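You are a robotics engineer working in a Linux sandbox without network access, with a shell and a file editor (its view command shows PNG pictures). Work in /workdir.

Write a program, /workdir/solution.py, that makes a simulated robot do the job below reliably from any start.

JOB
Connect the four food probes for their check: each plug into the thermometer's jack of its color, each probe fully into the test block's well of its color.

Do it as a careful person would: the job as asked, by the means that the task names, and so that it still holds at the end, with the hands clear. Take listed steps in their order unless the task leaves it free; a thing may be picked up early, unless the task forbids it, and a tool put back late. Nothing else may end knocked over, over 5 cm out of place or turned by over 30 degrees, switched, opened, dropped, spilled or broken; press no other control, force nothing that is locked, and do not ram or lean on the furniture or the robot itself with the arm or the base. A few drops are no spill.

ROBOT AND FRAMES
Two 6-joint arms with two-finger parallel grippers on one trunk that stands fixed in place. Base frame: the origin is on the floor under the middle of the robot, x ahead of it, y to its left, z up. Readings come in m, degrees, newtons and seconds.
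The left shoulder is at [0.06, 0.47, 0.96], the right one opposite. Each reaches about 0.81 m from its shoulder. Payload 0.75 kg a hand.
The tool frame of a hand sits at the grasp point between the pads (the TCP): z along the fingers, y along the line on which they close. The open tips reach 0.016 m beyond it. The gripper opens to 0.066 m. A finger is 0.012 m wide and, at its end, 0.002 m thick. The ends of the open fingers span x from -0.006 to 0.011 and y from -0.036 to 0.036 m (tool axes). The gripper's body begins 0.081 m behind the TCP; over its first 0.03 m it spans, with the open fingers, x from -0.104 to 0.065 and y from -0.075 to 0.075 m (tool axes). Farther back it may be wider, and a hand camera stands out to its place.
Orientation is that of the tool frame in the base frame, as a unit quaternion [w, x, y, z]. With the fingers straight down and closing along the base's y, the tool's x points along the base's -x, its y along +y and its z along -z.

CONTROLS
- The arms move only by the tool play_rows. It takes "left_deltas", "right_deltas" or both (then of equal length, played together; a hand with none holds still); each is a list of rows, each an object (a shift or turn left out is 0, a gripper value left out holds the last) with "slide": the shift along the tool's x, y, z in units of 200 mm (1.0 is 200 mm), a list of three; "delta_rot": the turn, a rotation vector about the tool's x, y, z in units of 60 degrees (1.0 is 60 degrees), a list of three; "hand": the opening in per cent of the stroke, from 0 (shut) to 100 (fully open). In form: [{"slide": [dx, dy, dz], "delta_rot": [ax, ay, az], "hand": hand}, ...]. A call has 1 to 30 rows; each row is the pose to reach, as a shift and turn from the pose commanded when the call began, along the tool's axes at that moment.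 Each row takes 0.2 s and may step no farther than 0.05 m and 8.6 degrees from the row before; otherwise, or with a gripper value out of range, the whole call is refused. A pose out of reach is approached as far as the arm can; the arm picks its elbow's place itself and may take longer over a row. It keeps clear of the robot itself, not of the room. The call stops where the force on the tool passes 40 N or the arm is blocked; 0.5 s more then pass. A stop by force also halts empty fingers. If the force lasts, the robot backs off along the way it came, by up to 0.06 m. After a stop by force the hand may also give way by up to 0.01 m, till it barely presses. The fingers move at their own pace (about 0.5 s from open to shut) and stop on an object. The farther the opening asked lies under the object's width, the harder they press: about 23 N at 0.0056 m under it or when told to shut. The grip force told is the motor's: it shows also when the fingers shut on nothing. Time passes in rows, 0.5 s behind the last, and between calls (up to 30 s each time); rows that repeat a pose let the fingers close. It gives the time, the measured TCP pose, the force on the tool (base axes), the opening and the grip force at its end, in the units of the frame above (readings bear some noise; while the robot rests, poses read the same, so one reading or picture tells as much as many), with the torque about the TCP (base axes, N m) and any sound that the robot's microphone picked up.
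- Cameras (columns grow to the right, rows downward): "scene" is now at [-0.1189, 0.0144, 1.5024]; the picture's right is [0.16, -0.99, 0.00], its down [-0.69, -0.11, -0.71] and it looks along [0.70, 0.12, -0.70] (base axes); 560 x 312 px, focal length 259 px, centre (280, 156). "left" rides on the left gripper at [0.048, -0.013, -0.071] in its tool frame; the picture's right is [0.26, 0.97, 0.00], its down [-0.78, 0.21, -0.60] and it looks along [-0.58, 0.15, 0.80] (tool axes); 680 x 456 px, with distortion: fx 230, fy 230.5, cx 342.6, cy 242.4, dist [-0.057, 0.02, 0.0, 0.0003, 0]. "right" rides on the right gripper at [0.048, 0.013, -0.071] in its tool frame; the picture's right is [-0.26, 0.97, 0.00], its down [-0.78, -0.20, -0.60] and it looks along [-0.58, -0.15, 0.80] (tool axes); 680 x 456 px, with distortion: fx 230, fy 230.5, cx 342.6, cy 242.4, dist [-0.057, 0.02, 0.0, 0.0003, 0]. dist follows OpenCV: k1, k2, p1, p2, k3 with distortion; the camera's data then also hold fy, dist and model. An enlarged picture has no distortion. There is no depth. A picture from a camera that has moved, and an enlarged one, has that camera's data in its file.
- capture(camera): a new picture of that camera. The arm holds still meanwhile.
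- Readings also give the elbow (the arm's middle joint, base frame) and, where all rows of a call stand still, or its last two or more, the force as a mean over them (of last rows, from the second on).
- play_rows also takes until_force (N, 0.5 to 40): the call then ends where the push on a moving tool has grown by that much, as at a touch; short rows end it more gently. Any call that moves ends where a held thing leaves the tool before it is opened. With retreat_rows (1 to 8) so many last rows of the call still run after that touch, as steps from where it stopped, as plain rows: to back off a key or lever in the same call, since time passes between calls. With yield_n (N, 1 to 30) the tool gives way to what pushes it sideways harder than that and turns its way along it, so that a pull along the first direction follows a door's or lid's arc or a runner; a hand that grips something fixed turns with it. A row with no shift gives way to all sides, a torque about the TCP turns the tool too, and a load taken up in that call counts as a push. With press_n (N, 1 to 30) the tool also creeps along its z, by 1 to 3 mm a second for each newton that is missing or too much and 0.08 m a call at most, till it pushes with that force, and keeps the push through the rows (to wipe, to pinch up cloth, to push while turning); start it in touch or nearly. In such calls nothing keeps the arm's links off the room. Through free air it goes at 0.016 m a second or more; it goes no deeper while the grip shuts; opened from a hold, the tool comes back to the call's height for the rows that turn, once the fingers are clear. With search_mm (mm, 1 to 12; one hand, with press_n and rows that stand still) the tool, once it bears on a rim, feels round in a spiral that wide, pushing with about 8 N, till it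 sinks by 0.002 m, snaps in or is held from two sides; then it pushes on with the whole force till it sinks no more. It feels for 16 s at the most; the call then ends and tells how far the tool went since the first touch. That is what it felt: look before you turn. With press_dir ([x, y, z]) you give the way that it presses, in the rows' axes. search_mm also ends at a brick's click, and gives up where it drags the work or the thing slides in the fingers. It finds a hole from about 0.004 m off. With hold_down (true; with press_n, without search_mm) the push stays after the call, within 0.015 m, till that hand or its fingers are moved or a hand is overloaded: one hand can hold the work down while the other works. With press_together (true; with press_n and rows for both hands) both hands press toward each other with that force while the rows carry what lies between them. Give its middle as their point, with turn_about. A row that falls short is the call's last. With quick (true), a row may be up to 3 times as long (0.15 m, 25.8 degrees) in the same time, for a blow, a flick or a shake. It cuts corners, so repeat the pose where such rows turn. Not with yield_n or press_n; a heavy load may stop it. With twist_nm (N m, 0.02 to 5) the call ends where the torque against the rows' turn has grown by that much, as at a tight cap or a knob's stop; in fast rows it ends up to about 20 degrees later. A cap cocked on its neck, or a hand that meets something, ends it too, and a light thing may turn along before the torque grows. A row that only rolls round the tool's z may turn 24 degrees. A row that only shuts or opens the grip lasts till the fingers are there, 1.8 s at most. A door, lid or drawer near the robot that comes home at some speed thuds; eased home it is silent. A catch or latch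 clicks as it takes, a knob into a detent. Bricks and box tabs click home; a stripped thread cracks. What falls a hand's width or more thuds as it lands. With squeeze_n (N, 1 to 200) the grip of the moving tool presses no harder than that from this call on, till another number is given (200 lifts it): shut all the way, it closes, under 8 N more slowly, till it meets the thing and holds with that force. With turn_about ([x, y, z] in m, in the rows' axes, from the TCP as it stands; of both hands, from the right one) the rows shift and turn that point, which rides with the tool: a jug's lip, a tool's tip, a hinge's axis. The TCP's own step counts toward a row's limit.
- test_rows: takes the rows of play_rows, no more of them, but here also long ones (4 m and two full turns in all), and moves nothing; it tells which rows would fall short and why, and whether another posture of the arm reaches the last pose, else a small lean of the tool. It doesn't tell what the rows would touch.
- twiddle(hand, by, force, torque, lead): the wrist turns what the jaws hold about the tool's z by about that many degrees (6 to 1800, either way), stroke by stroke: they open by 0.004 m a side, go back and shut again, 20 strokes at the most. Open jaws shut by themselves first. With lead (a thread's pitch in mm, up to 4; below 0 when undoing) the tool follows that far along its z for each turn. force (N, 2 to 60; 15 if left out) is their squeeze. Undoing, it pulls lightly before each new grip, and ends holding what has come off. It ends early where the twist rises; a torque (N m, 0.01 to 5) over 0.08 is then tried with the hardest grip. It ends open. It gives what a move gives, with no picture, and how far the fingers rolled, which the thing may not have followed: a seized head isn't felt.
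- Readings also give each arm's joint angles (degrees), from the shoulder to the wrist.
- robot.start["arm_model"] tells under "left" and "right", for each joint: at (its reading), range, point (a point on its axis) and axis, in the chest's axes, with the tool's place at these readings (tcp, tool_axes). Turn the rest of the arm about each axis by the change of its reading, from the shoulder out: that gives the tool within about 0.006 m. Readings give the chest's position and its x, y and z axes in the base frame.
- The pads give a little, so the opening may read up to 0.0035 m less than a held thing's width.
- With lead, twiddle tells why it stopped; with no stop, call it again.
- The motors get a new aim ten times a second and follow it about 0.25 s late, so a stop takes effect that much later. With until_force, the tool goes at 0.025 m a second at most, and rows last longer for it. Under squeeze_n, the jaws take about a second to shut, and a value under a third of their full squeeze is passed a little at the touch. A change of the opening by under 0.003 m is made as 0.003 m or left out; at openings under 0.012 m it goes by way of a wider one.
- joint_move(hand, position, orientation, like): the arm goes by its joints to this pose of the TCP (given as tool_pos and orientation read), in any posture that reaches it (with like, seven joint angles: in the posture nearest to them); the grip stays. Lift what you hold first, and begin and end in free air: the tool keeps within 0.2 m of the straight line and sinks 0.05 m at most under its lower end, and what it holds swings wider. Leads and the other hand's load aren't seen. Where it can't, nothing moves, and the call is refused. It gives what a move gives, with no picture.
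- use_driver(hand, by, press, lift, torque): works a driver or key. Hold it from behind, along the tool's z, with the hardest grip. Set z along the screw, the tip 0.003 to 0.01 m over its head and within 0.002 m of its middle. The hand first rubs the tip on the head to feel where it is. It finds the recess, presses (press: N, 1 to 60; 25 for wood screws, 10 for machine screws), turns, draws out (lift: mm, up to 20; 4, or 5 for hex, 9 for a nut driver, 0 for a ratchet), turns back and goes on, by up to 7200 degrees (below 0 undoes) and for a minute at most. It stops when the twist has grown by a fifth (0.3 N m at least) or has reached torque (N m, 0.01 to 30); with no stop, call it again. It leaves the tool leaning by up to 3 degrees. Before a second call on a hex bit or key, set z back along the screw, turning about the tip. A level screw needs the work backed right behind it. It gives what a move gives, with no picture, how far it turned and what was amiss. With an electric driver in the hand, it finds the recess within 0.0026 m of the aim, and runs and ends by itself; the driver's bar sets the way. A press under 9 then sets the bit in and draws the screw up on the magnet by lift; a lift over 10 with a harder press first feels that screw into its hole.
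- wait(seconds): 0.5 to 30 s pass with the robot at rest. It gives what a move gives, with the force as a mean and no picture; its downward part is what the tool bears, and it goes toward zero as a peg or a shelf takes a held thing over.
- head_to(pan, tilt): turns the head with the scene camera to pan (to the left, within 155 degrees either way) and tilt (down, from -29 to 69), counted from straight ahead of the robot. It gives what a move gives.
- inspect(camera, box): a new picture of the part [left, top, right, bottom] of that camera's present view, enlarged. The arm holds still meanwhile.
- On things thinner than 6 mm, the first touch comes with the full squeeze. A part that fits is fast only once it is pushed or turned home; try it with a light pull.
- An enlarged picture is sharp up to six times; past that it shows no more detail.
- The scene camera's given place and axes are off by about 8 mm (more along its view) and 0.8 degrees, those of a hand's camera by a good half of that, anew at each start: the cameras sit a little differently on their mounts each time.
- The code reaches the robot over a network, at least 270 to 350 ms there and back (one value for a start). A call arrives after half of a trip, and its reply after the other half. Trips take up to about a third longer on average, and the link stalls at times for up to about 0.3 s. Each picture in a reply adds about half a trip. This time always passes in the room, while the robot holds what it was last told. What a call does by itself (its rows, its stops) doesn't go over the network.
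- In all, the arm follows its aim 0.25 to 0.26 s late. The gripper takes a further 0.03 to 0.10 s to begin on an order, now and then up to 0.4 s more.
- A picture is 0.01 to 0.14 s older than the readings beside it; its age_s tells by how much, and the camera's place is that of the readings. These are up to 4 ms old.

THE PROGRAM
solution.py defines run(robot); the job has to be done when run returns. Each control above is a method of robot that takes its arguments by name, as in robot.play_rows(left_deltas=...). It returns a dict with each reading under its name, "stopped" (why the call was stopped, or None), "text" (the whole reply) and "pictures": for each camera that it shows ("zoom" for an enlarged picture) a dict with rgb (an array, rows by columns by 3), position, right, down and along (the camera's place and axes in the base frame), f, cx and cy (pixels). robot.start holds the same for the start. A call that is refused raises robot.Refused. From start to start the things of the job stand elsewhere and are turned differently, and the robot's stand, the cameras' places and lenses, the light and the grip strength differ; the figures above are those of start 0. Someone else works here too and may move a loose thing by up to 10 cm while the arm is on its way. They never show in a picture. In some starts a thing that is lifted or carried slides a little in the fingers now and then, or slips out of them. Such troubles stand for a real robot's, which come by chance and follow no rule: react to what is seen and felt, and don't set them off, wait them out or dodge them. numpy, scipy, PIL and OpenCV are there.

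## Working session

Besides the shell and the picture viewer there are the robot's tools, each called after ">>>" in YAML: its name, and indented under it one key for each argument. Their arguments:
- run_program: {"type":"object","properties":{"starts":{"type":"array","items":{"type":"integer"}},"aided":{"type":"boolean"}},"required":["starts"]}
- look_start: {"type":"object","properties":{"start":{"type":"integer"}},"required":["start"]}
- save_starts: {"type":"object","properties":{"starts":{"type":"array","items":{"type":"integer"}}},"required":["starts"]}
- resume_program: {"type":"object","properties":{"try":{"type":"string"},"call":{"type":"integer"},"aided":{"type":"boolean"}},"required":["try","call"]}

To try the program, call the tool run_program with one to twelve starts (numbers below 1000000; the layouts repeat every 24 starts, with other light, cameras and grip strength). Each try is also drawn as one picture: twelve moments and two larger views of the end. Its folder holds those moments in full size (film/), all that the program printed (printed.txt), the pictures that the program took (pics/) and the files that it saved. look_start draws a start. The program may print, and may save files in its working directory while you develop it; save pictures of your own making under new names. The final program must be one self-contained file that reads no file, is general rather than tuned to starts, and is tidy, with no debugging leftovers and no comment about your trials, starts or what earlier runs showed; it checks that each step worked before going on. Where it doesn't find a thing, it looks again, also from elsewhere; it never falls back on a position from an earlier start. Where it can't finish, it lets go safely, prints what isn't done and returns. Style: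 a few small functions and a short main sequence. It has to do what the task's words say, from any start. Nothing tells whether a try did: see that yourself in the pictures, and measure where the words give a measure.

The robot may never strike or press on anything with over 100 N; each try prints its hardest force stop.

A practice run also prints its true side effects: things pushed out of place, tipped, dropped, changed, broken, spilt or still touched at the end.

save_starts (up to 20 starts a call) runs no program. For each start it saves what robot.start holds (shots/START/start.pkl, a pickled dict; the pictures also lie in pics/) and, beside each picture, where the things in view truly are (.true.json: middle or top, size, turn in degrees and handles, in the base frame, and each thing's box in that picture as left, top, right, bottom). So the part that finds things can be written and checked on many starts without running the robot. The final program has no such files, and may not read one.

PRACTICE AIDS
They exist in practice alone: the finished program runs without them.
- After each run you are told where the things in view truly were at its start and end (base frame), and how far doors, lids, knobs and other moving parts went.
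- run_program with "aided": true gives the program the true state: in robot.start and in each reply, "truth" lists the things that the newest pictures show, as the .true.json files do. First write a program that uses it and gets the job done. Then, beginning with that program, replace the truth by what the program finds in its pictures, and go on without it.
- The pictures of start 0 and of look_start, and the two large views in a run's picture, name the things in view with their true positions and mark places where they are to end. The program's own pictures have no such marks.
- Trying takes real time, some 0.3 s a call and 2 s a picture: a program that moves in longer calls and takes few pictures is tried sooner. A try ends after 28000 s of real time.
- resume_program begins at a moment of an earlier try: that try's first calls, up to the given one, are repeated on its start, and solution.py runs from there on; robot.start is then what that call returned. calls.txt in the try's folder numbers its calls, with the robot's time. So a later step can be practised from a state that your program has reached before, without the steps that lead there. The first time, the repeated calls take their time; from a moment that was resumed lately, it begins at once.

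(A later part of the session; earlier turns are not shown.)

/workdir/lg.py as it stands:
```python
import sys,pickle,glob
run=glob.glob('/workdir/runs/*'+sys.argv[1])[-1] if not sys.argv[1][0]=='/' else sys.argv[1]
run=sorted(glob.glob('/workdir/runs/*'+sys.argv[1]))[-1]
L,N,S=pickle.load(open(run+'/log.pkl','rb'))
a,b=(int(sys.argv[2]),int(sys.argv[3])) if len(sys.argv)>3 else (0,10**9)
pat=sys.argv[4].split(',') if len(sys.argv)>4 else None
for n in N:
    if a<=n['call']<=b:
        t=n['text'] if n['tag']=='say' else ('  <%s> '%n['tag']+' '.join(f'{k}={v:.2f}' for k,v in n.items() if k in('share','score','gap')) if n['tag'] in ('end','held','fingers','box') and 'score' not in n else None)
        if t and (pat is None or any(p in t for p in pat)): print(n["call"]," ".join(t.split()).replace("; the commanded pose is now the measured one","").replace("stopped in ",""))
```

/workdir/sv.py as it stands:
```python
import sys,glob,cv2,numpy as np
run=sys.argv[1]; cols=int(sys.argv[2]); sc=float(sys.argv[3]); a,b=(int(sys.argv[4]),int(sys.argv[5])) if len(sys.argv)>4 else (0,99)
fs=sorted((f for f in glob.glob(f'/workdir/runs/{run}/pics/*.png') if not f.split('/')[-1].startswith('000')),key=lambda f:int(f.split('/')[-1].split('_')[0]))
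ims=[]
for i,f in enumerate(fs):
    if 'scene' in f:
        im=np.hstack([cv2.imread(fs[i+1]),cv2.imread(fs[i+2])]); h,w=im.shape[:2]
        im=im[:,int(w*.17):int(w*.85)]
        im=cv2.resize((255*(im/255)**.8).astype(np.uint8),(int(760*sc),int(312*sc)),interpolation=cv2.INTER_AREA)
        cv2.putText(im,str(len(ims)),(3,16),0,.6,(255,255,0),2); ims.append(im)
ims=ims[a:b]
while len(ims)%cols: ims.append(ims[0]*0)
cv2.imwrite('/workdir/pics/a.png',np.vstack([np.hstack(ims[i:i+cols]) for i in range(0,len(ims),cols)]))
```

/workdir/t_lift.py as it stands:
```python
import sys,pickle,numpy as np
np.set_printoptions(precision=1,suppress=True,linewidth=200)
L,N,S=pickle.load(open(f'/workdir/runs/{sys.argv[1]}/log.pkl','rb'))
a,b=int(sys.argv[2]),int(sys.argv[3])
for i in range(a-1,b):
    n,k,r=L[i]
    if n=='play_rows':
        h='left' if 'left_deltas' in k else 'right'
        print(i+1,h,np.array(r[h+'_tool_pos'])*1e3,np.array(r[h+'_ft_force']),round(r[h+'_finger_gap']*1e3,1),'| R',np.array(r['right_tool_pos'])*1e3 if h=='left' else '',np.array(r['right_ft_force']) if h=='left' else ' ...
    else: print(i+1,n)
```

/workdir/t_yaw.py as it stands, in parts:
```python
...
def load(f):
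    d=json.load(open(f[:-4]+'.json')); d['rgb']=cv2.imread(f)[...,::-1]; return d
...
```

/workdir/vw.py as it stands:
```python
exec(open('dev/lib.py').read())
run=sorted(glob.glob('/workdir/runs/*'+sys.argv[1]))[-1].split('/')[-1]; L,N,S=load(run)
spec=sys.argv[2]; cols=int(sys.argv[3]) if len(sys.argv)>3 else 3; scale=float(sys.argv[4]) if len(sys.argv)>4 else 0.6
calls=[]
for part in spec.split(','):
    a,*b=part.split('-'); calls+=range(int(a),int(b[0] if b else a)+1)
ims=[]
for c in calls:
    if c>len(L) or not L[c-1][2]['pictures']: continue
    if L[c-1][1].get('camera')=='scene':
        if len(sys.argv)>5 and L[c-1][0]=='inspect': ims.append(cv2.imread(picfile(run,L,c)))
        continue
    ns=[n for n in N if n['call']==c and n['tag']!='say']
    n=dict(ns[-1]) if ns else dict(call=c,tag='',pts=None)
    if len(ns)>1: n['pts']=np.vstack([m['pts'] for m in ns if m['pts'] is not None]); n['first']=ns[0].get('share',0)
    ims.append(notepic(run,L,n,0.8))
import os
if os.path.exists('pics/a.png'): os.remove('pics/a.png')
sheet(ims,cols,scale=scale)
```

>>> run_program:
  starts: [492,493,494,495,496,497,498,499,500,501,502,503]

```text
start 492: the program ran to its end; ended at 637 s after 422 calls; force stops 0; side effects: none; picture: runs/053_start492/film.png
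truly, at the start (base frame, m): yellow lead middle [0.294, -0.025, 0.913]; yellow plug middle [0.292, 0.225, 0.916], turned -70.0 degrees; yellow probe middle [0.295, -0.302, 0.917], turned -149.0 degrees; blue lead middle [0.392, 0.057, 0.913]; blue plug middle [0.423, 0.305, 0.916], turned -108.0 degrees; blue probe middle [0.364, -0.217, 0.917], turned -163.0 degrees; red lead middle [0.389, -0.093, 0.914]; red plug middle [0.371, 0.156, 0.916], turned -96.0 degrees; red probe middle [0.391, -0.369, 0.917], turned -2.0 degrees; green lead middle [0.416, -0.024, 0.913]; green plug middle [0.398, 0.225, 0.917], turned -83.0 degrees; green probe middle [0.423, -0.3, 0.917], turned -89.0 degrees; test block middle [0.51, -0.236, 0.938], turned -93.0 degrees; bench thermometer middle [0.495, 0.058, 0.938], turned -82.0 degrees; pomegranate middle [0.65, -0.195, 0.954], turned -90.0 degrees; measuring jug middle [0.675, -0.06, 0.982], turned 20.0 degrees
truly, at the end (base frame, m): yellow lead middle [0.378, -0.094, 0.932]; yellow plug middle [0.474, 0.084, 0.94], turned 58.0 degrees; yellow probe middle [0.478, -0.292, 0.94], turned -106.0 degrees; blue lead middle [0.363, -0.112, 0.924]; blue plug middle [0.474, 0.013, 0.94], turned -89.0 degrees; blue probe middle [0.478, -0.257, 0.94], turned 139.0 degrees; red lead middle [0.371, -0.055, 0.922]; red plug middle [0.474, 0.121, 0.94], turned -55.0 degrees; red probe middle [0.478, -0.221, 0.94], turned 178.0 degrees; green lead middle [0.346, -0.086, 0.922]; green plug middle [0.474, 0.049, 0.94], turned -86.0 degrees; green probe middle [0.478, -0.185, 0.94], turned -164.0 degrees; test block middle [0.524, -0.239, 0.938], turned -90.0 degrees
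truly, parts that move: steel roll-top box lid turns from 0 (shut) to 78 (open) degrees: -0 at the start, -0 to -0 on the way, -0 at the end
All plugs and probes are seated.

start 493: the program ran to its end; ended at 610 s after 414 calls; force stops 0; side effects: none; picture: runs/053_start493/film.png
truly, at the start (base frame, m): yellow lead middle [0.305, -0.117, 0.913]; yellow plug middle [0.299, 0.133, 0.916], turned -69.0 degrees; yellow probe middle [0.311, -0.394, 0.917], turned -148.0 degrees; blue lead middle [0.345, -0.125, 0.913]; blue plug middle [0.339, 0.125, 0.916], turned -80.0 degrees; blue probe middle [0.352, -0.401, 0.917], turned -152.0 degrees; red lead middle [0.395, -0.202, 0.913]; red plug middle [0.395, 0.048, 0.916], turned -115.0 degrees; red probe middle [0.394, -0.478, 0.917], turned -41.0 degrees; green lead middle [0.438, -0.122, 0.913]; green plug middle [0.44, 0.128, 0.916], turned -63.0 degrees; green probe middle [0.437, -0.399, 0.917], turned -103.0 degrees; test block middle [0.511, -0.34, 0.938], turned -95.0 degrees; bench thermometer middle [0.511, -0.04, 0.938], turned -92.0 degrees; pomegranate middle [0.65, -0.295, 0.954], turned -90.0 degrees; measuring jug middle [0.675, -0.16, 0.982], turned 20.0 degrees
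truly, at the end (base frame, m): yellow lead middle [0.376, -0.208, 0.93]; yellow plug middle [0.474, -0.024, 0.94], turned 67.0 degrees; yellow probe middle [0.478, -0.398, 0.94], turned -123.0 degrees; blue lead middle [0.346, -0.221, 0.923]; blue plug middle [0.474, -0.096, 0.94], turned 39.0 degrees; blue probe middle [0.478, -0.362, 0.94], turned -104.0 degrees; red lead middle [0.366, -0.153, 0.92]; red probe middle [0.478, -0.326, 0.94], turned -121.0 degrees; green lead middle [0.343, -0.183, 0.922]; green plug middle [0.474, -0.06, 0.94], turned -89.0 degrees; green probe middle [0.478, -0.29, 0.94], turned -90.0 degrees; test block middle [0.524, -0.344, 0.938], turned -90.0 degrees
blue plug: something lies in the fingers' way
All plugs and probes are seated.

start 494: the program ran to its end; ended at 618 s after 386 calls; force stops 0; side effects: none; picture: runs/053_start494/film.png
truly, at the start (base frame, m): yellow lead middle [0.303, -0.089, 0.913]; yellow plug middle [0.307, 0.161, 0.916], turned -72.0 degrees; yellow probe middle [0.299, -0.365, 0.917], turned -151.0 degrees; blue lead middle [0.378, 0.002, 0.913]; blue plug middle [0.401, 0.251, 0.916], turned 34.0 degrees; blue probe middle [0.354, -0.273, 0.917], turned 99.0 degrees; red lead middle [0.395, -0.07, 0.913]; red plug middle [0.372, 0.179, 0.917], turned -76.0 degrees; red probe middle [0.396, -0.346, 0.917], turned -90.0 degrees; green lead middle [0.434, -0.038, 0.913]; green plug middle [0.433, 0.212, 0.916], turned -62.0 degrees; green probe middle [0.434, -0.314, 0.917], turned -103.0 degrees; test block middle [0.505, -0.227, 0.938], turned -93.0 degrees; bench thermometer middle [0.506, 0.078, 0.938], turned -82.0 degrees; pomegranate middle [0.65, -0.195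, 0.954], turned -90.0 degrees; measuring jug middle [0.675, -0.06, 0.982], turned 20.0 degrees
truly, at the end (base frame, m): yellow lead middle [0.382, -0.089, 0.933]; yellow plug middle [0.474, 0.102, 0.94], turned -90.0 degrees; yellow probe middle [0.478, -0.283, 0.94], turned 121.0 degrees; blue lead middle [0.363, -0.078, 0.923]; blue plug middle [0.474, 0.03, 0.94], turned -87.0 degrees; blue probe middle [0.478, -0.247, 0.94], turned -90.0 degrees; red lead middle [0.368, -0.032, 0.925]; red plug middle [0.474, 0.138, 0.94], turned -73.0 degrees; red probe middle [0.478, -0.211, 0.94], turned 162.0 degrees; green lead middle [0.392, -0.043, 0.92]; green plug middle [0.474, 0.066, 0.94], turned -89.0 degrees; green probe middle [0.478, -0.176, 0.94], turned 121.0 degrees
truly, parts that move: steel roll-top box lid turns from 0 (shut) to 78 (open) degrees: -0 at the start, -0 to -0 on the way, -0 at the end
All plugs and probes are seated.

start 495: the program ran to its end; ended at 648 s after 416 calls; force stops 0; side effects: none; picture: runs/053_start495/film.png
truly, at the start (base frame, m): yellow lead middle [0.314, 0.026, 0.913]; yellow plug middle [0.321, 0.276, 0.916], turned -72.0 degrees; yellow probe middle [0.306, -0.25, 0.917], turned -151.0 degrees; blue lead middle [0.368, 0.012, 0.913]; blue plug middle [0.372, 0.262, 0.916], turned -57.0 degrees; blue probe middle [0.365, -0.264, 0.917], turned -178.0 degrees; red lead middle [0.387, -0.114, 0.913]; red plug middle [0.378, 0.136, 0.916], turned -110.0 degrees; red probe middle [0.395, -0.39, 0.917], turned -45.0 degrees; green lead middle [0.434, -0.01, 0.913]; green plug middle [0.432, 0.24, 0.916], turned -62.0 degrees; green probe middle [0.436, -0.286, 0.917], turned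 -102.0 degrees; bench thermometer middle [0.511, 0.077, 0.938], turned -85.0 degrees; test block middle [0.505, -0.228, 0.938], turned -94.0 degrees; pomegranate middle [0.65, -0.195, 0.954], turned -90.0 degrees; measuring jug middle [0.675, -0.06, 0.982], turned 20.0 degrees
truly, at the end (base frame, m): yellow lead middle [0.38, -0.088, 0.931]; yellow plug middle [0.474, 0.098, 0.94], turned 5.0 degrees; yellow probe middle [0.478, -0.286, 0.94], turned 110.0 degrees; blue lead middle [0.348, -0.108, 0.922]; blue plug middle [0.474, 0.026, 0.94], turned -87.0 degrees; blue probe middle [0.478, -0.25, 0.94], turned 155.0 degrees; red lead middle [0.369, -0.037, 0.92]; red plug middle [0.474, 0.134, 0.94], turned -59.0 degrees; red probe middle [0.478, -0.214, 0.94], turned -152.0 degrees; green lead middle [0.352, -0.076, 0.925]; green plug middle [0.474, 0.062, 0.94], turned 31.0 degrees; green probe middle [0.478, -0.178, 0.94], turned 123.0 degrees; test block middle [0.524, -0.232, 0.938], turned -90.0 degrees
truly, parts that move: steel roll-top box lid turns from 0 (shut) to 78 (open) degrees: -0 at the start, -0 to -0 on the way, -0 at the end
All plugs and probes are seated.

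start 496: the program ran to its end; ended at 650 s after 417 calls; force stops 0; side effects: none; picture: runs/053_start496/film.png
truly, at the start (base frame, m): yellow lead middle [0.396, -0.043, 0.913]; yellow plug middle [0.425, 0.203, 0.916], turned -96.0 degrees; yellow probe middle [0.363, -0.316, 0.917], turned -154.0 degrees; blue lead middle [0.4, -0.159, 0.913]; blue plug middle [0.401, 0.089, 0.917], turned -79.0 degrees; blue probe middle [0.38, -0.435, 0.917], turned 168.0 degrees; red lead middle [0.435, -0.155, 0.913]; red plug middle [0.439, 0.095, 0.916], turned -118.0 degrees; red probe middle [0.43, -0.431, 0.917], turned -41.0 degrees; green lead middle [0.478, -0.133, 0.913]; green plug middle [0.489, 0.117, 0.916], turned -65.0 degrees; green probe middle [0.467, -0.409, 0.917], turned -105.0 degrees; test block middle [0.556, -0.321, 0.938], turned -93.0 degrees; bench thermometer middle [0.556, -0.008, 0.938], turned -90.0 degrees
truly, at the end (base frame, m): yellow lead middle [0.433, -0.181, 0.933]; yellow plug middle [0.524, 0.01, 0.94], turned -89.0 degrees; yellow probe middle [0.528, -0.377, 0.94], turned -137.0 degrees; blue lead middle [0.399, -0.192, 0.923]; blue plug middle [0.524, -0.061, 0.94], turned 26.0 degrees; blue probe middle [0.528, -0.341, 0.94], turned -144.0 degrees; red lead middle [0.421, -0.126, 0.921]; red plug middle [0.524, 0.047, 0.94], turned -89.0 degrees; red probe middle [0.528, -0.305, 0.94], turned -117.0 degrees; green lead middle [0.394, -0.155, 0.924]; green plug middle [0.524, -0.025, 0.94], turned -90.0 degrees; green probe middle [0.528, -0.269, 0.94], turned -90.0 degrees; test block middle [0.574, -0.323, 0.938], turned -90.0 degrees
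truly, parts that move: steel roll-top box lid turns from 0 (shut) to 78 (open) degrees: -0 at the start, -0 to -0 on the way, -0 at the end
green plug: the left hand can't reach the socket with this hold
All plugs and probes are seated.

start 497: the program ran to its end; ended at 636 s after 403 calls; force stops 0; side effects: none; picture: runs/053_start497/film.png
truly, at the start (base frame, m): yellow lead middle [0.269, -0.162, 0.913]; yellow plug middle [0.267, 0.088, 0.916], turned -70.0 degrees; yellow probe middle [0.271, -0.438, 0.917], turned -149.0 degrees; blue lead middle [0.326, -0.023, 0.914]; blue plug middle [0.338, 0.227, 0.916], turned -20.0 degrees; blue probe middle [0.309, -0.298, 0.917], turned 130.0 degrees; red lead middle [0.334, -0.162, 0.913]; red plug middle [0.334, 0.087, 0.917], turned -94.0 degrees; red probe middle [0.342, -0.439, 0.917], turned 71.0 degrees; green lead middle [0.381, -0.105, 0.913]; green plug middle [0.372, 0.145, 0.916], turned -61.0 degrees; green probe middle [0.39, -0.382, 0.917], turned -101.0 degrees; test block middle [0.466, -0.332, 0.938], turned -92.0 degrees; bench thermometer middle [0.438, -0.025, 0.938], turned -92.0 degrees; measuring jug middle [0.625, -0.16, 0.982], turned 20.0 degrees; pomegranate middle [0.6, -0.295, 0.954], turned -90.0 degrees
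truly, at the end (base frame, m): yellow lead middle [0.327, -0.19, 0.928]; yellow plug middle [0.424, -0.011, 0.94], turned 3.0 degrees; yellow probe middle [0.428, -0.387, 0.94], turned -98.0 degrees; blue lead middle [0.326, -0.19, 0.939]; blue plug middle [0.424, -0.083, 0.94], turned -91.0 degrees; blue probe middle [0.428, -0.351, 0.94], turned 78.0 degrees; red lead middle [0.323, -0.154, 0.923]; red plug middle [0.424, 0.025, 0.94], turned -75.0 degrees; red probe middle [0.428, -0.315, 0.94], turned -102.0 degrees; green lead middle [0.32, -0.187, 0.922]; green plug middle [0.424, -0.047, 0.94], turned -90.0 degrees; green probe middle [0.428, -0.279, 0.94], turned -90.0 degrees; test block middle [0.474, -0.333, 0.938], turned -90.0 degrees; utensil crock middle [0.65, -0.5, 0.99], turned -90.0 degrees
All plugs and probes are seated.

start 498: the program ran to its end; ended at 608 s after 403 calls; force stops 0; side effects: none; picture: runs/053_start498/film.png
truly, at the start (base frame, m): yellow lead middle [0.343, 0.078, 0.914]; yellow plug middle [0.385, 0.313, 0.916], turned -86.0 degrees; yellow probe middle [0.313, -0.178, 0.917], turned -154.0 degrees; blue lead middle [0.348, 0.03, 0.913]; blue plug middle [0.345, 0.279, 0.916], turned -80.0 degrees; blue probe middle [0.347, -0.246, 0.917], turned -139.0 degrees; red lead middle [0.394, -0.042, 0.913]; red plug middle [0.403, 0.208, 0.918], turned 175.0 degrees; red probe middle [0.399, -0.318, 0.917], turned 7.0 degrees; green lead middle [0.421, 0.096, 0.913]; green plug middle [0.429, 0.346, 0.916], turned -62.0 degrees; green probe middle [0.411, -0.18, 0.917], turned -104.0 degrees; bench thermometer middle [0.502, 0.085, 0.938], turned -96.0 degrees; test block middle [0.508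, -0.147, 0.938], turned -96.0 degrees; pomegranate middle [0.65, -0.145, 0.954], turned -90.0 degrees; measuring jug middle [0.675, -0.01, 0.982], turned 20.0 degrees
truly, at the end (base frame, m): yellow lead middle [0.354, -0.05, 0.923]; yellow plug middle [0.474, 0.098, 0.94], turned 24.0 degrees; yellow probe middle [0.478, -0.206, 0.94], turned -137.0 degrees; blue lead middle [0.339, -0.059, 0.923]; blue plug middle [0.474, 0.026, 0.94], turned -87.0 degrees; blue probe middle [0.478, -0.17, 0.94], turned -160.0 degrees; red lead middle [0.351, -0.009, 0.92]; red plug middle [0.474, 0.134, 0.94], turned -74.0 degrees; red probe middle [0.478, -0.134, 0.94], turned -135.0 degrees; green lead middle [0.345, -0.005, 0.928]; green plug middle [0.474, 0.062, 0.94], turned -85.0 degrees; green probe middle [0.478, -0.098, 0.94], turned -90.0 degrees
truly, parts that move: steel roll-top box lid turns from 0 (shut) to 78 (open) degrees: -0 at the start, -0 to -0 on the way, -0 at the end
All plugs and probes are seated.

start 499: the program ran to its end; ended at 629 s after 407 calls; force stops 0; side effects: none; picture: runs/053_start499/film.png
truly, at the start (base frame, m): yellow lead middle [0.255, -0.131, 0.913]; yellow plug middle [0.255, 0.119, 0.916], turned -71.0 degrees; yellow probe middle [0.256, -0.408, 0.917], turned -150.0 degrees; blue lead middle [0.321, -0.029, 0.913]; blue plug middle [0.352, 0.218, 0.916], turned -83.0 degrees; blue probe middle [0.294, -0.302, 0.917], turned -150.0 degrees; red lead middle [0.314, -0.2, 0.914]; red plug middle [0.303, 0.049, 0.916], turned -87.0 degrees; red probe middle [0.312, -0.475, 0.917], turned -68.0 degrees; green lead middle [0.354, -0.119, 0.913]; green plug middle [0.331, 0.129, 0.917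], turned -84.0 degrees; green probe middle [0.377, -0.395, 0.917], turned -59.0 degrees; test block middle [0.452, -0.268, 0.938], turned -92.0 degrees; bench thermometer middle [0.454, -0.062, 0.938], turned -85.0 degrees; pomegranate middle [0.6, -0.295, 0.954], turned -90.0 degrees; measuring jug middle [0.625, -0.16, 0.982], turned 20.0 degrees
truly, at the end (base frame, m): yellow lead middle [0.299, -0.177, 0.925]; yellow plug middle [0.424, -0.04, 0.94], turned 46.0 degrees; yellow probe middle [0.428, -0.324, 0.94], turned 124.0 degrees; blue lead middle [0.302, -0.156, 0.923]; blue plug middle [0.424, -0.112, 0.94], turned -90.0 degrees; blue probe middle [0.428, -0.288, 0.94], turned -171.0 degrees; red lead middle [0.299, -0.13, 0.922]; red plug middle [0.424, -0.004, 0.94], turned 86.0 degrees; red probe middle [0.428, -0.252, 0.94], turned 173.0 degrees; green lead middle [0.284, -0.147, 0.924]; green plug middle [0.424, -0.076, 0.94], turned 23.0 degrees; green probe middle [0.428, -0.216, 0.94], turned -159.0 degrees; test block middle [0.474, -0.27, 0.938], turned -90.0 degrees; utensil crock middle [0.65, -0.5, 0.99], turned -90.0 degrees; pomegranate middle [0.6, -0.295, 0.954], turned -90.0 degrees
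truly, parts that move: steel roll-top box lid turns from 0 (shut) to 78 (open) degrees: -0 at the start, -0 to -0 on the way, -0 at the end
All plugs and probes are seated.

start 500: the program ran to its end; ended at 1147 s after 734 calls; force stops 0; side effects: none; picture: runs/053_start500/film.png
truly, at the start (base frame, m): yellow lead middle [0.307, -0.132, 0.913]; yellow plug middle [0.3, 0.118, 0.916], turned -69.0 degrees; yellow probe middle [0.314, -0.408, 0.917], turned -148.0 degrees; blue lead middle [0.42, 0.057, 0.914]; blue plug middle [0.455, 0.303, 0.916], turned -72.0 degrees; blue probe middle [0.352, -0.208, 0.917], turned -145.0 degrees; red lead middle [0.387, -0.129, 0.913]; red plug middle [0.387, 0.12, 0.916], turned -67.0 degrees; red probe middle [0.395, -0.405, 0.917], turned -46.0 degrees; green lead middle [0.44, -0.054, 0.913]; green plug middle [0.459, 0.195, 0.916], turned -59.0 degrees; green probe middle [0.433, -0.331, 0.917], turned -157.0 degrees; test block middle [0.5, -0.27, 0.938], turned -88.0 degrees; bench thermometer middle [0.514, 0.022, 0.938], turned -93.0 degrees; pomegranate middle [0.65, -0.245, 0.954], turned -90.0 degrees; measuring jug middle [0.675, -0.11, 0.982], turned 20.0 degrees
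truly, at the end (base frame, m): yellow lead middle [0.381, -0.122, 0.934]; yellow plug middle [0.474, 0.052, 0.94], turned 16.0 degrees; yellow probe middle [0.478, -0.323, 0.94], turned -111.0 degrees; blue lead middle [0.351, -0.136, 0.923]; blue plug middle [0.474, -0.019, 0.94], turned -90.0 degrees; blue probe middle [0.478, -0.287, 0.94], turned -90.0 degrees; red lead middle [0.368, -0.079, 0.92]; red plug middle [0.474, 0.089, 0.94], turned 38.0 degrees; red probe middle [0.478, -0.251, 0.94], turned -147.0 degrees; green lead middle [0.362, -0.103, 0.925]; green plug middle [0.474, 0.017, 0.94], turned -92.0 degrees; green probe middle [0.478, -0.215, 0.94], turned -90.0 degrees; test block middle [0.524, -0.269, 0.938], turned -90.0 degrees
truly, parts that move: salt mill head turns from 0 (shut) to 360 (open) degrees: 0 at the start, 0 to 0 on the way, 0 at the end; steel roll-top box lid turns from 0 (shut) to 78 (open) degrees: -0 at the start, -0 to -0 on the way, -0 at the end
blue plug: its pin does not find the hole
blue plug: it does not sit well in the fingers
yellow plug: it does not sit well in the fingers
All plugs and probes are seated.

start 501: the program ran to its end; ended at 631 s after 404 calls; force stops 0; side effects: none; picture: runs/053_start501/film.png
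truly, at the start (base frame, m): yellow lead middle [0.245, 0.016, 0.913]; yellow plug middle [0.246, 0.265, 0.916], turned -71.0 degrees; yellow probe middle [0.244, -0.261, 0.917], turned -150.0 degrees; blue lead middle [0.307, 0.014, 0.913]; blue plug middle [0.311, 0.264, 0.916], turned -83.0 degrees; blue probe middle [0.304, -0.262, 0.917], turned -155.0 degrees; red lead middle [0.353, -0.012, 0.913]; red plug middle [0.351, 0.238, 0.916], turned -114.0 degrees; red probe middle [0.355, -0.288, 0.917], turned -41.0 degrees; green lead middle [0.389, 0.037, 0.913]; green plug middle [0.385, 0.286, 0.916], turned -62.0 degrees; green probe middle [0.392, -0.24, 0.917], turned -102.0 degrees; bench thermometer middle [0.465, 0.103, 0.938], turned -93.0 degrees; test block middle [0.461, -0.192, 0.938], turned -86.0 degrees; measuring jug middle [0.625, -0.01, 0.982], turned 20.0 degrees; pomegranate middle [0.6, -0.145, 0.954], turned -90.0 degrees
truly, at the end (base frame, m): yellow lead middle [0.321, -0.054, 0.93]; yellow plug middle [0.424, 0.12, 0.94], turned -15.0 degrees; yellow probe middle [0.428, -0.243, 0.94], turned -169.0 degrees; blue lead middle [0.295, -0.079, 0.923]; blue plug middle [0.424, 0.048, 0.94], turned -70.0 degrees; blue probe middle [0.428, -0.208, 0.94], turned -113.0 degrees; red lead middle [0.313, -0.006, 0.921]; red plug middle [0.424, 0.156, 0.94], turned -48.0 degrees; red probe middle [0.428, -0.172, 0.94], turned -119.0 degrees; green lead middle [0.301, -0.033, 0.927]; green plug middle [0.424, 0.084, 0.94], turned -86.0 degrees; green probe middle [0.428, -0.136, 0.94], turned -90.0 degrees; test block middle [0.474, -0.19, 0.938], turned -90.0 degrees
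truly, parts that move: steel roll-top box lid turns from 0 (shut) to 78 (open) degrees: -0 at the start, -0 to -0 on the way, -0 at the end
All plugs and probes are seated.

start 502: the program ran to its end; ended at 605 s after 404 calls; force stops 0; side effects: none; picture: runs/053_start502/film.png
truly, at the start (base frame, m): yellow lead middle [0.261, -0.172, 0.913]; yellow plug middle [0.274, 0.078, 0.916], turned -70.0 degrees; yellow probe middle [0.248, -0.448, 0.917], turned -155.0 degrees; blue lead middle [0.305, -0.037, 0.914]; blue plug middle [0.326, 0.206, 0.916], turned -163.0 degrees; blue probe middle [0.385, -0.293, 0.918], turned -5.0 degrees; red lead middle [0.338, -0.17, 0.913]; red plug middle [0.336, 0.076, 0.916], turned -118.0 degrees; red probe middle [0.318, -0.444, 0.917], turned -110.0 degrees; green lead middle [0.365, -0.116, 0.913]; green plug middle [0.37, 0.134, 0.916], turned -53.0 degrees; green probe middle [0.359, -0.392, 0.917], turned -96.0 degrees; test block middle [0.465, -0.344, 0.938], turned -91.0 degrees; bench thermometer middle [0.446, -0.025, 0.938], turned -85.0 degrees; measuring jug middle [0.625, -0.16, 0.982], turned 20.0 degrees; pomegranate middle [0.6, -0.295, 0.954], turned -90.0 degrees
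truly, at the end (base frame, m): yellow lead middle [0.338, -0.196, 0.929]; yellow plug middle [0.424, -0.004, 0.94], turned 85.0 degrees; yellow probe middle [0.428, -0.398, 0.94], turned 160.0 degrees; blue lead middle [0.301, -0.212, 0.92]; blue plug middle [0.424, -0.076, 0.94], turned -88.0 degrees; blue probe middle [0.428, -0.362, 0.94], turned -152.0 degrees; red lead middle [0.329, -0.149, 0.919]; red plug middle [0.424, 0.032, 0.94], turned -82.0 degrees; red probe middle [0.428, -0.326, 0.94], turned -106.0 degrees; green lead middle [0.366, -0.156, 0.922]; green plug middle [0.424, -0.04, 0.94], turned -91.0 degrees; green probe middle [0.428, -0.29, 0.94], turned -90.0 degrees; test block middle [0.474, -0.344, 0.938], turned -90.0 degrees; utensil crock middle [0.65, -0.5, 0.99], turned -90.0 degrees; pomegranate middle [0.6, -0.295, 0.954], turned -90.0 degrees
All plugs and probes are seated.

start 503: the program ran to its end; ended at 649 s after 424 calls; force stops 0; side effects: none; picture: runs/053_start503/film.png
truly, at the start (base frame, m): yellow lead middle [0.255, -0.063, 0.913]; yellow plug middle [0.257, 0.187, 0.916], turned -71.0 degrees; yellow probe middle [0.252, -0.34, 0.917], turned -150.0 degrees; blue lead middle [0.295, -0.077, 0.913]; blue plug middle [0.293, 0.173, 0.916], turned -81.0 degrees; blue probe middle [0.298, -0.353, 0.917], turned -153.0 degrees; red lead middle [0.322, 0.004, 0.913]; red plug middle [0.313, 0.254, 0.916], turned -113.0 degrees; red probe middle [0.332, -0.272, 0.917], turned -39.0 degrees; green lead middle [0.374, -0.014, 0.913]; green plug middle [0.372, 0.236, 0.916], turned -62.0 degrees; green probe middle [0.377, -0.29, 0.917], turned -102.0 degrees; test block middle [0.455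, -0.245, 0.938], turned -85.0 degrees; bench thermometer middle [0.451, 0.036, 0.938], turned -97.0 degrees; pomegranate middle [0.6, -0.195, 0.954], turned -90.0 degrees; measuring jug middle [0.625, -0.06, 0.982], turned 20.0 degrees
truly, at the end (base frame, m): yellow lead middle [0.314, -0.122, 0.929]; yellow plug middle [0.424, 0.047, 0.94], turned 55.0 degrees; yellow probe middle [0.428, -0.295, 0.94], turned 135.0 degrees; blue lead middle [0.291, -0.136, 0.924]; blue plug middle [0.424, -0.025, 0.94], turned -88.0 degrees; blue probe middle [0.428, -0.26, 0.94], turned -139.0 degrees; red lead middle [0.307, -0.064, 0.922]; red plug middle [0.424, 0.083, 0.94], turned 46.0 degrees; red probe middle [0.428, -0.223, 0.94], turned -134.0 degrees; green lead middle [0.292, -0.099, 0.923]; green plug middle [0.424, 0.011, 0.94], turned -30.0 degrees; green probe middle [0.428, -0.188, 0.94], turned -141.0 degrees; test block middle [0.474, -0.242, 0.938], turned -90.0 degrees; utensil crock middle [0.65, -0.4, 0.99], turned -90.0 degrees
truly, parts that move: steel roll-top box lid turns from 0 (shut) to 78 (open) degrees: -0 at the start, -0 to -0 on the way, -0 at the end
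yellow probe: it did not go fully home
All plugs and probes are seated.
```

```bash
cd /workdir && python3 lg.py 053_start500 0 420 "plan,TROUBLE,pin,miss,tips,hold" | cut -c1-150 | head -90; python3 sv.py 053_start493 1 1.0 11 13; cp pics/a.png pics/b.png; python3 vw.py 053_start500 33-215 5 0.42
```

```text
31 plan blue plug left 18 26 [0. 0. 0.] [-20. 0. 0.] at [-30.4 279.2 -23.5] [ 0. 0. 80.1]
43 hold [-1.5 2.1 3.2] [0.1 5.2 0.4]
43 tips -2.2 -8.4
46 hold [ 0.9 -0. -1.6] [ 0.1 1.4 -0.4]
46 tips -2.9 -6.9
48 pin [-19.7 -7.7 5.4] [-14.9 -0.2 0.2] slip [ 0.1 0. -0.1] [-0.1 0.3 0.1] 0.96 0.52
50 pin [-5.5 -1.8 5. ] [-15.5 -0.5 -0.2] slip [ 0.2 -0. 0. ] [-0. -0.5 -0.2] 0.96 0.5
50 miss [ 0. -2.6 2.4]
52 pin [-8.7 2. 4. ] [-15. 0.2 0.2] slip [-0.1 0. 0.1] [-0. 0.1 0.1] 0.96 0.59
52 miss [ 0. 1.2 -0.3]
58 pin [-0.7 -1.8 0.3] [-15. 0.2 0.6] slip [ 0.1 -0. -0.1] [ 0. -0.6 0. ] 0.97 0.47
62 pin [-3. -4.4 4.1] [-15.2 -0. -0.4] slip [ 0.2 0. -0.2] [ 0.1 0.2 -0.1] 0.84 0.42
62 miss [ 0. -5.8 2.8]
64 pin [-6.1 2.1 3.8] [-15.1 0.5 -0.1] slip [0.1 0. 0. ] [0. 0.5 0. ] 0.89 0.56
64 miss [0. 0.6 0.9]
72 pin [ 2.7 -0.5 -0.3] [-14.9 0.7 -0.4] slip [-0.1 -0. 0.1] [ 0. 0.1 -0.2] 0.96 0.5
76 pin [-2.2 -1.1 3.4] [-15. 0.4 0. ] slip [ 0.2 0. -0.1] [ 0. 0.6 -0.2] 0.94 0.45
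76 miss [ 0. -2.7 2.3]
78 pin [-6.2 0.9 3.7] [-15.4 -0.6 0.1] slip [-0. -0. 0.2] [-0.1 -0.6 0. ] 0.97 0.55
78 miss [ 0. -0.7 0.8]
87 pin [ 3. -0.5 -0.4] [-15.2 -0.7 -0.6] slip [ 0. -0. -0.] [ 0. -0.2 -0.1] 0.98 0.51
91 pin [-4. 1.1 4.9] [-15.1 -0.2 0.1] slip [-0. -0. 0.2] [-0. -0.1 -0.1] 0.96 0.53
91 miss [ 0. -1.7 2.8]
93 pin [-7.3 4.9 2.7] [-14.9 -0.9 0.5] slip [ 0.1 -0. -0.1] [ 0. -0.9 0. ] 0.9 0.64
93 miss [ 0. 2.2 -1. ]
95 pin [-7.5 3.1 4.2] [-14.9 -0.5 0.3] slip [ 0.2 0. -0.2] [ 0. -0.7 0.2] 0.97 0.62
95 miss [0. 0.3 0.3]
106 pin [ 3. -0.5 -0.3] [-14.8 -0.2 -0.6] slip [-0.2 -0. 0.3] [-0. 0.2 -0.1] 0.96 0.52
110 pin [-3.6 0.7 5.5] [-15.1 -0. 0.1] slip [-0. -0. 0.1] [ 0. -0.1 -0.1] 0.92 0.47
110 miss [ 0. -1.3 2.4]
112 pin [-5.9 0.1 4.3] [-15. 1.3 -0.2] slip [ 0.2 0. -1.1] [-0. 1.4 0.1] 0.94 0.5
112 miss [ 0. -2. -0.1]
114 pin [-9.2 2.8 3. ] [-15.1 1.1 -0. ] slip [-0.2 -0. 0.1] [-0.1 0.8 0.1] 0.96 0.59
114 miss [ 0. 0.8 -2.9]
116 pin [-6.9 1.5 5.5] [-14.9 -0.1 0.2] slip [-0. -0. 0.1] [-0.1 0.2 0.1] 0.95 0.52
116 miss [ 0. -0.5 0.9]
124 pin [ 3.1 -0.6 -0.3] [-15. 0.6 -1. ] slip [ 0.1 -0. -0. ] [ 0.1 0.4 -0.3] 0.97 0.54
128 pin [-4.8 -0.3 4.2] [-15.3 0.1 -0.1] slip [-0.1 0. 0.1] [-0.1 0.2 -0. ] 0.94 0.55
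128 miss [ 0. -1.6 1.5]
130 pin [-8.1 2.6 2.7] [-14.9 0.2 0.2] slip [-0.1 -0. 0.1] [-0.1 -0.1 0.2] 0.97 0.64
130 miss [ 0. 1.4 -1.5]
132 pin [-5.6 0. 3.2] [-15. 0.1 0.1] slip [ 0. -0. -0.] [-0. 0. 0.] 0.95 0.55
132 miss [ 0. -1.2 0.2]
141 pin [ 3.6 -0.6 -0.3] [-14.9 0.1 -0.4] slip [ 0. -0. -0.1] [ 0.1 -0.2 -0.1] 0.96 0.52
145 pin [-2.7 -3.5 3.9] [-15.2 -0.4 -0.1] slip [0. 0. 0.2] [ 0. -0.3 -0.1] 0.81 0.45
145 miss [ 0. -6. 3.2]
147 pin [-6.9 4.3 2.4] [-15.2 0.1 0.4] slip [-0.1 -0. 0. ] [-0. -0. 0.1] 0.78 0.64
147 miss [ 0. 1.8 -0.4]
159 pin [ 3.1 -0.8 -0.3] [-15.4 -0.3 -0.3] slip [ 0.2 0. -0. ] [ 0. -0.4 -0.1] 0.97 0.51
168 TROUBLE blue plug its pin does not find the hole
197 plan blue plug right 15 13 [0. 0. 0.] [10. 0. 0.] at [-90.5 -46.8 -23.5] [ 0. 0. -15.9]
219 hold [-0.7 -0.7 -0.1] [-0.1 -0.5 0. ]
219 tips 0.5 3.2
226 TROUBLE blue plug it does not sit well in the fingers
231 plan blue plug right 12 10 [0. 0. 0.] [10. 0. 0.] at [-107.2 -44.5 -23.5] [ 0. 0. -18.9]
244 hold [-0. -1.1 0.1] [ 0.1 -2.1 -0.5]
244 tips -0.8 -4.4
247 hold [ 0.2 -0. -0.4] [ 0.1 -1.3 0. ]
247 tips -1.1 -4.0
249 pin [-20.2 9.2 25.1] [15.5 -0.6 1.2] slip [ 0.1 0. -0.1] [ 0.1 -0. 0.4] 0.99 0.72
251 pin [-5.9 -2.4 6.2] [14.8 -0.1 -0.1] slip [ 0. -0. -0.1] [-0. -0.4 -0.2] 0.99 0.78
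251 miss [ 0. -1.4 0.7]
253 pin [-7.2 -1.8 6.8] [14.8 -0.2 -0. ] slip [ 0. -0. -0.] [ 0. -0.1 0. ] 0.97 0.8
253 miss [ 0. -0.7 0.1]
262 pin [ 8.6 0.3 -0.9] [15.1 -0.1 -0.2] slip [ 0.1 0. -0.1] [-0.1 -0.1 0. ] 0.94 0.79
277 plan green plug left 24 12 [0. 0. 0.] [0. 0. 0.] at [-26.3 160.6 -23.5] [ 0. 0. 83.1]
289 hold [-1.3 1.1 2.7] [-0.2 4.7 0.4]
289 tips -2.3 -8.0
292 hold [-0.4 -0. 0.4] [-0.1 1.3 0.6]
292 tips -1.7 -8.5
294 pin [-16.2 -12.7 8.5] [-4.8 0.7 -0.5] slip [-0.1 -0. 0.1] [-0.1 0.5 -0. ] 1.0 0.48
296 pin [-7.7 -2.1 3.3] [-5.2 -0.2 -0. ] slip [ 0.1 0. -0.1] [-0.1 -0.1 -0. ] 0.97 0.52
296 miss [ 0. -2.2 -0.6]
298 pin [-7.1 0.7 2.6] [-5.1 0.1 0.1] slip [-0.1 -0. 0. ] [-0.1 0. 0.2] 0.96 0.55
298 miss [ 0. 0.6 -1. ]
303 pin [ 2.4 -0.5 -0.6] [-5.2 0.6 0.4] slip [-0.1 -0. 0. ] [-0.1 0. -0.1] 0.96 0.51
307 pin [-4.3 -2.6 4.6] [-5.5 0. 0.4] slip [-0. 0. 0.] [-0.1 -0.3 0. ] 0.76 0.41
307 miss [ 0. -3.1 2.1]
309 pin [-5.9 0.8 2.3] [-5.1 0.1 0.1] slip [ 0.2 0. -0.3] [-0. 0.1 -0. ] 0.81 0.51
309 miss [ 0. 0.4 -1. ]
321 pin [-2. -3.3 2.6] [-5.7 -0. -0.8] slip [-0.1 -0. 0.2] [-0.1 -0.3 -0. ] 0.91 0.43
325 pin [-5.4 -0.9 4.8] [-5.5 -0.3 -0.4] slip [ 0.1 -0. -0.2] [-0. -0. -0.2] 0.97 0.49
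325 miss [ 0. -2.3 2.6]
327 pin [-7.6 1.1 2.5] [-4.7 0.1 -0.2] slip [ 0.1 0. -0. ] [-0.1 0.1 -0. ] 0.97 0.55
327 miss [ 0. 0.1 -0.9]
334 pin [ 2.3 -0.4 -0.6] [-5. 0.4 -0.2] slip [-0.1 -0. 0.1] [-0.1 0. -0.1] 0.94 0.5
338 pin [-3.7 -0.7 2.6] [-5.1 0.3 0. ] slip [-0. -0. -0.] [-0. 0.1 -0.1] 0.86 0.49
338 miss [ 0. -3.3 1. ]
340 pin [-7.8 1.9 3.5] [-5.1 0.2 0.2] slip [ 0.1 0. -0. ] [-0. 0. 0.1] 0.89 0.59
340 miss [ 0. -0.3 -0.3]
```

View /workdir/pics/b.png

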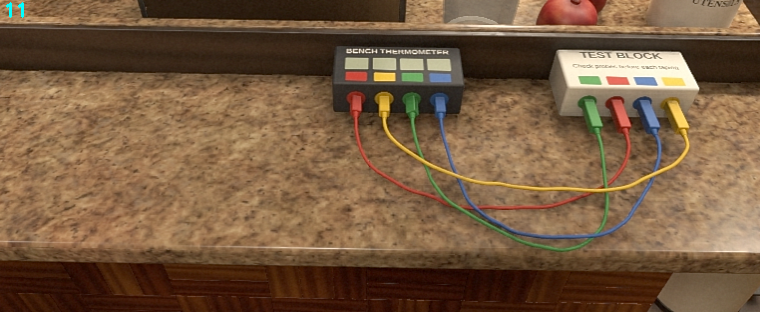

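View /workdir/pics/a.png

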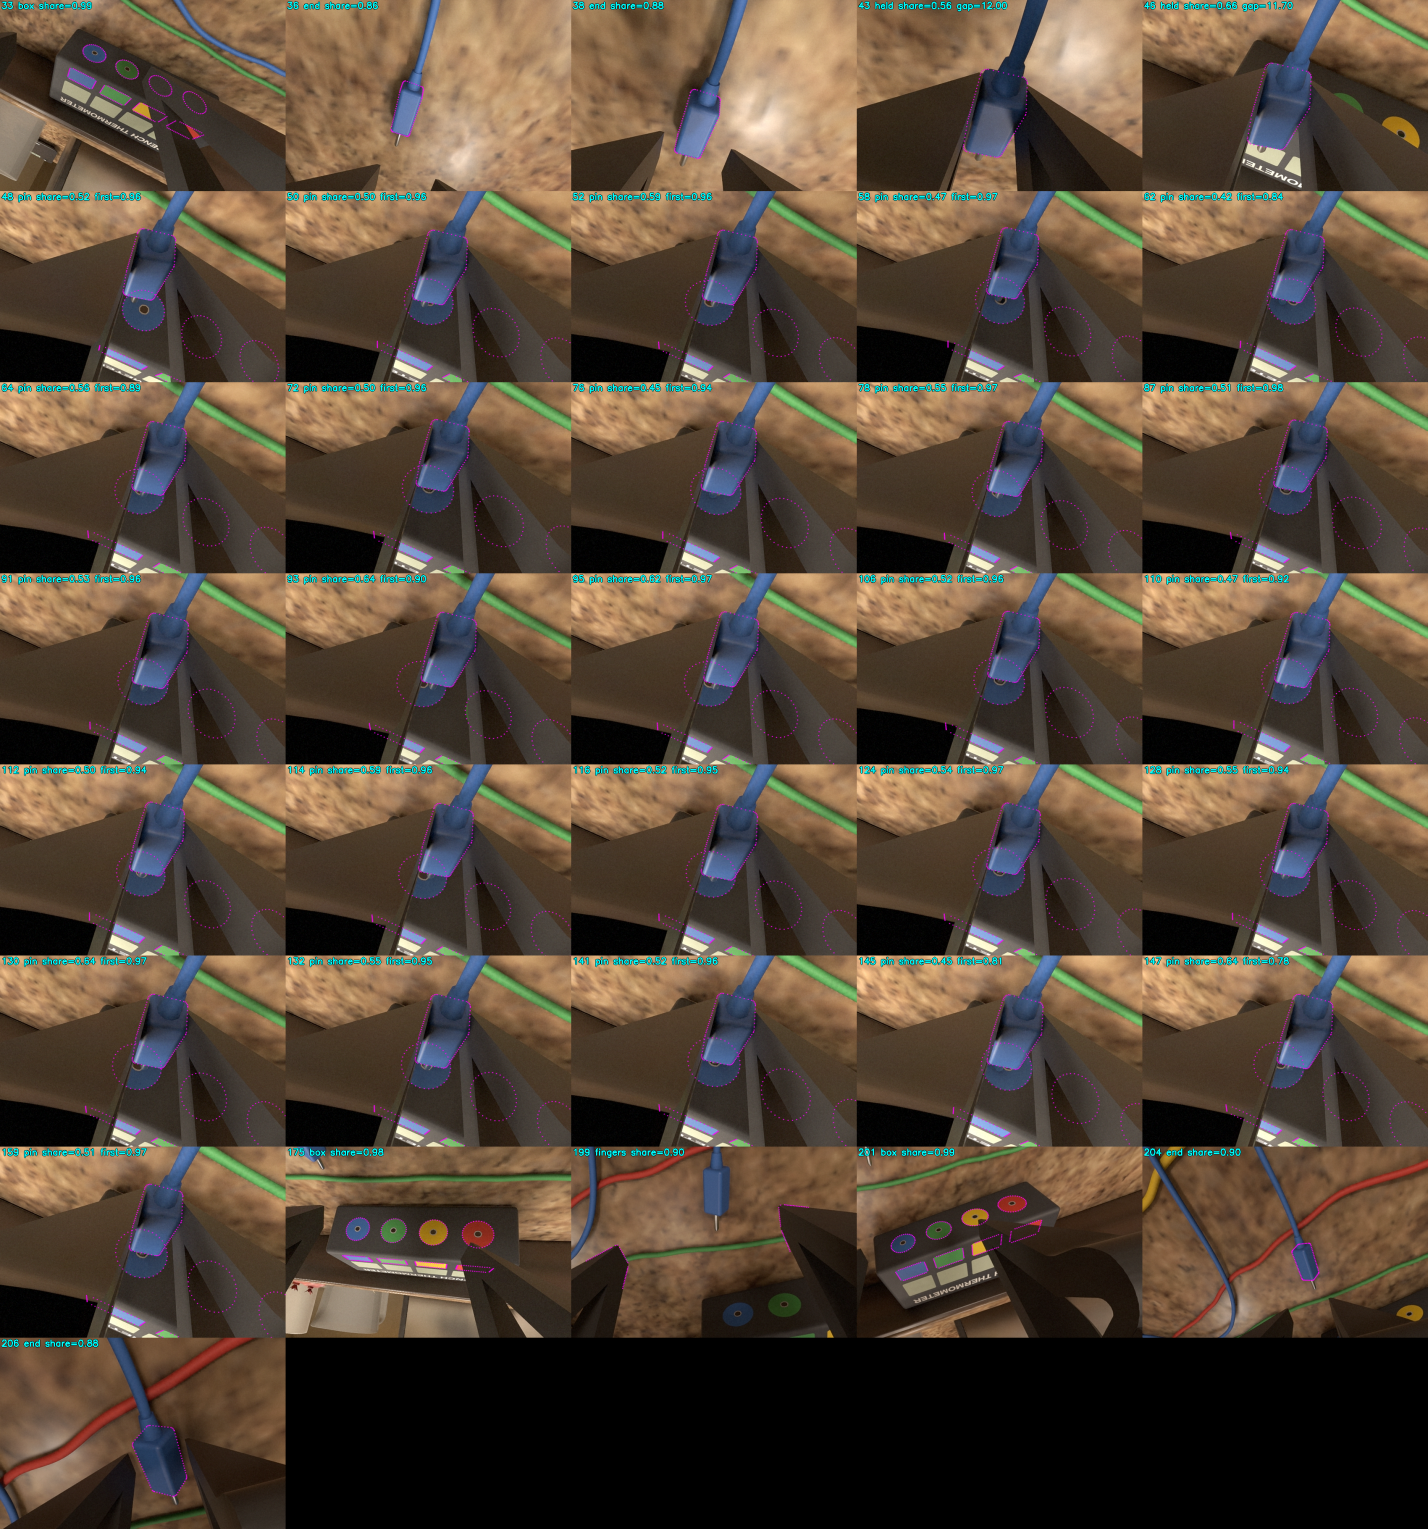

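```bash
cd /workdir && cat > t_in.py <<'EOF'
import pickle,glob,re,numpy as np
rows=[]
for f in sorted(glob.glob('/workdir/runs/0[345]*/log.pkl')):
    run=f.split('/')[-2]
    if run<'037': continue
    L,N,S=pickle.load(open(f,'rb'))
    T=[n for n in N if n['tag']=='say']; kind=''
    for i,n in enumerate(T):
        t=n['text']
        if t.startswith('plan'): kind=t.split()[2]
        if t.startswith('pin') and i and T[i-1]['text'].startswith('miss') and not(i+1<len(T) and T[i+1]['text'].startswith('miss')):
            v=[float(x) for x in re.findall(r'-?\d+\.\d*',t)[:3]]
            rows.append((run,n['call'],kind,*v))
for kind in('plug','probe'):
    R=[r for r in rows if r[2]==kind]; x=np.array([r[3] for r in R])
    print(kind,len(R),np.histogram(x,[-20,-3,-2,-1,0,1,2,3,4,5,6,8,30]))
    print([(r[0][4:].replace('start',''),*r[3:]) for r in R if r[3]<=4])
EOF
python3 t_in.py; python3 t_lift.py 053_start500 78 88
```

```text
plug 0 (array([0, 0, 0, 0, 0, 0, 0, 0, 0, 0, 0, 0]), array([-20,  -3,  -2,  -1,   0,   1,   2,   3,   4,   5,   6,   8,  30]))
[]
probe 0 (array([0, 0, 0, 0, 0, 0, 0, 0, 0, 0, 0, 0]), array([-20,  -3,  -2,  -1,   0,   1,   2,   3,   4,   5,   6,   8,  30]))
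[]
78 inspect
79 left [442.7 -24.9 949.8] [-2.9  2.8  0.1] 11.7 | R [ 246.2 -521.3 1148.3] [0.3 0.5 0.5]  
80 left [443.3 -25.5 949.2] [-4.4  5.6 -0.7] 11.7 | R [ 246.2 -521.3 1148.3] [-0.1  0.5 -0.4]  
81 left [443.6 -25.6 949.4] [-6.2  5.1 -1.4] 11.7 | R [ 246.2 -521.3 1148.3] [ 0.4  0.  -0.4]  
82 left [444.  -26.1 949.8] [-5.7  2.3 -0.4] 11.7 | R [ 246.2 -521.3 1148.3] [ 0.1 -0.2 -0.1]  
83 left [446.9 -26.3 949.4] [-7.1  3.7 -2.2] 11.7 | R [ 246.2 -521.3 1148.3] [-0.1  0.5 -0.3]  
84 left [448.1 -26.7 949.4] [-7.1  4.7 -1.9] 11.7 | R [ 246.2 -521.3 1148.3] [0.5 0.5 0.8]  
85 left [448.6 -27.  949.4] [-7.8  6.2 -0.9] 11.7 | R [ 246.2 -521.3 1148.3] [-0.1  0.5  0.5]  
86 left [450.4 -27.1 949.6] [-9.3  4.  -1.6] 11.7 | R [ 246.2 -521.3 1148.3] [ 0.3 -0.6 -0.3]  
87 inspect
88 left [450.4 -27.5 949.6] [-5.   7.9 -1.5] 11.7 | R [ 246.2 -521.3 1148.3] [0.5 0.1 0.2]  
```

```bash
cd /workdir && cat > t_in.py <<'EOF'
import pickle,glob,re,numpy as np
rows=[]
for f in sorted(glob.glob('/workdir/runs/*/log.pkl')):
    run=f.split('/')[-2]
    if int(run[:3])<37: continue
    L,N,S=pickle.load(open(f,'rb'))
    T=[n for n in N if n['tag']=='say']; kind=''; last=None
    for i,n in enumerate(T):
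        t=n['text'].split()
        if t[0]=='plan': kind=t[2]; hand=t[3]
        if t[0]=='pin':
            v=[float(x) for x in re.findall(r'-?\d+\.\d*',n['text'])[:3]]
            if T[i-1]['text'].split()[0]=='miss' and not(i+1<len(T) and T[i+1]['text'].split()[0]=='miss'):
                c0,c1=T[i-1]['call'],n['call']
                h='left' if 'left_deltas' in L[c0][1] else 'right'
                P=[L[c][2].get(h+'_tool_pos') for c in (c0-2,c0,c1-2)]
                if None in P: continue
                rows.append((run,n['call'],kind,*v,last[0],(P[1][0]-P[0][0])*1e3,(P[2][0]-P[1][0])*1e3))
            last=v
print(len(rows))
for kind in('plug','probe'):
    R=[r for r in rows if r[2]==kind]; x=np.array([r[3] for r in R])
    print(kind,len(R),np.histogram(x,[-20,-3,-2,-1,0,1,2,3,4,5,6,8,30])[0])
    A=np.array([r[3:] for r in R]); ok=A[:,0]>4
    print(' shortfall of first move',np.percentile(-A[:,3]-A[:,4],[5,50,95]).round(1),'lost',np.percentile((A[:,3]+A[:,4]+A[:,5]-A[:,0])[ok],[5,50,95]).round(1))
    for r in R:
        if r[3]<=4: print('  ',r[0],r[1],np.round(r[3:],1))
EOF
python3 t_in.py | head -90
```

```text
0
plug 0 [0 0 0 0 0 0 0 0 0 0 0 0]Traceback (most recent call last):
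  File "/workdir/t_in.py", line 24, in <module>
    A=np.array([r[3:] for r in R]); ok=A[:,0]>4
                                       ~^^^^^
IndexError: too many indices for array: array is 1-dimensional, but 2 were indexed
```

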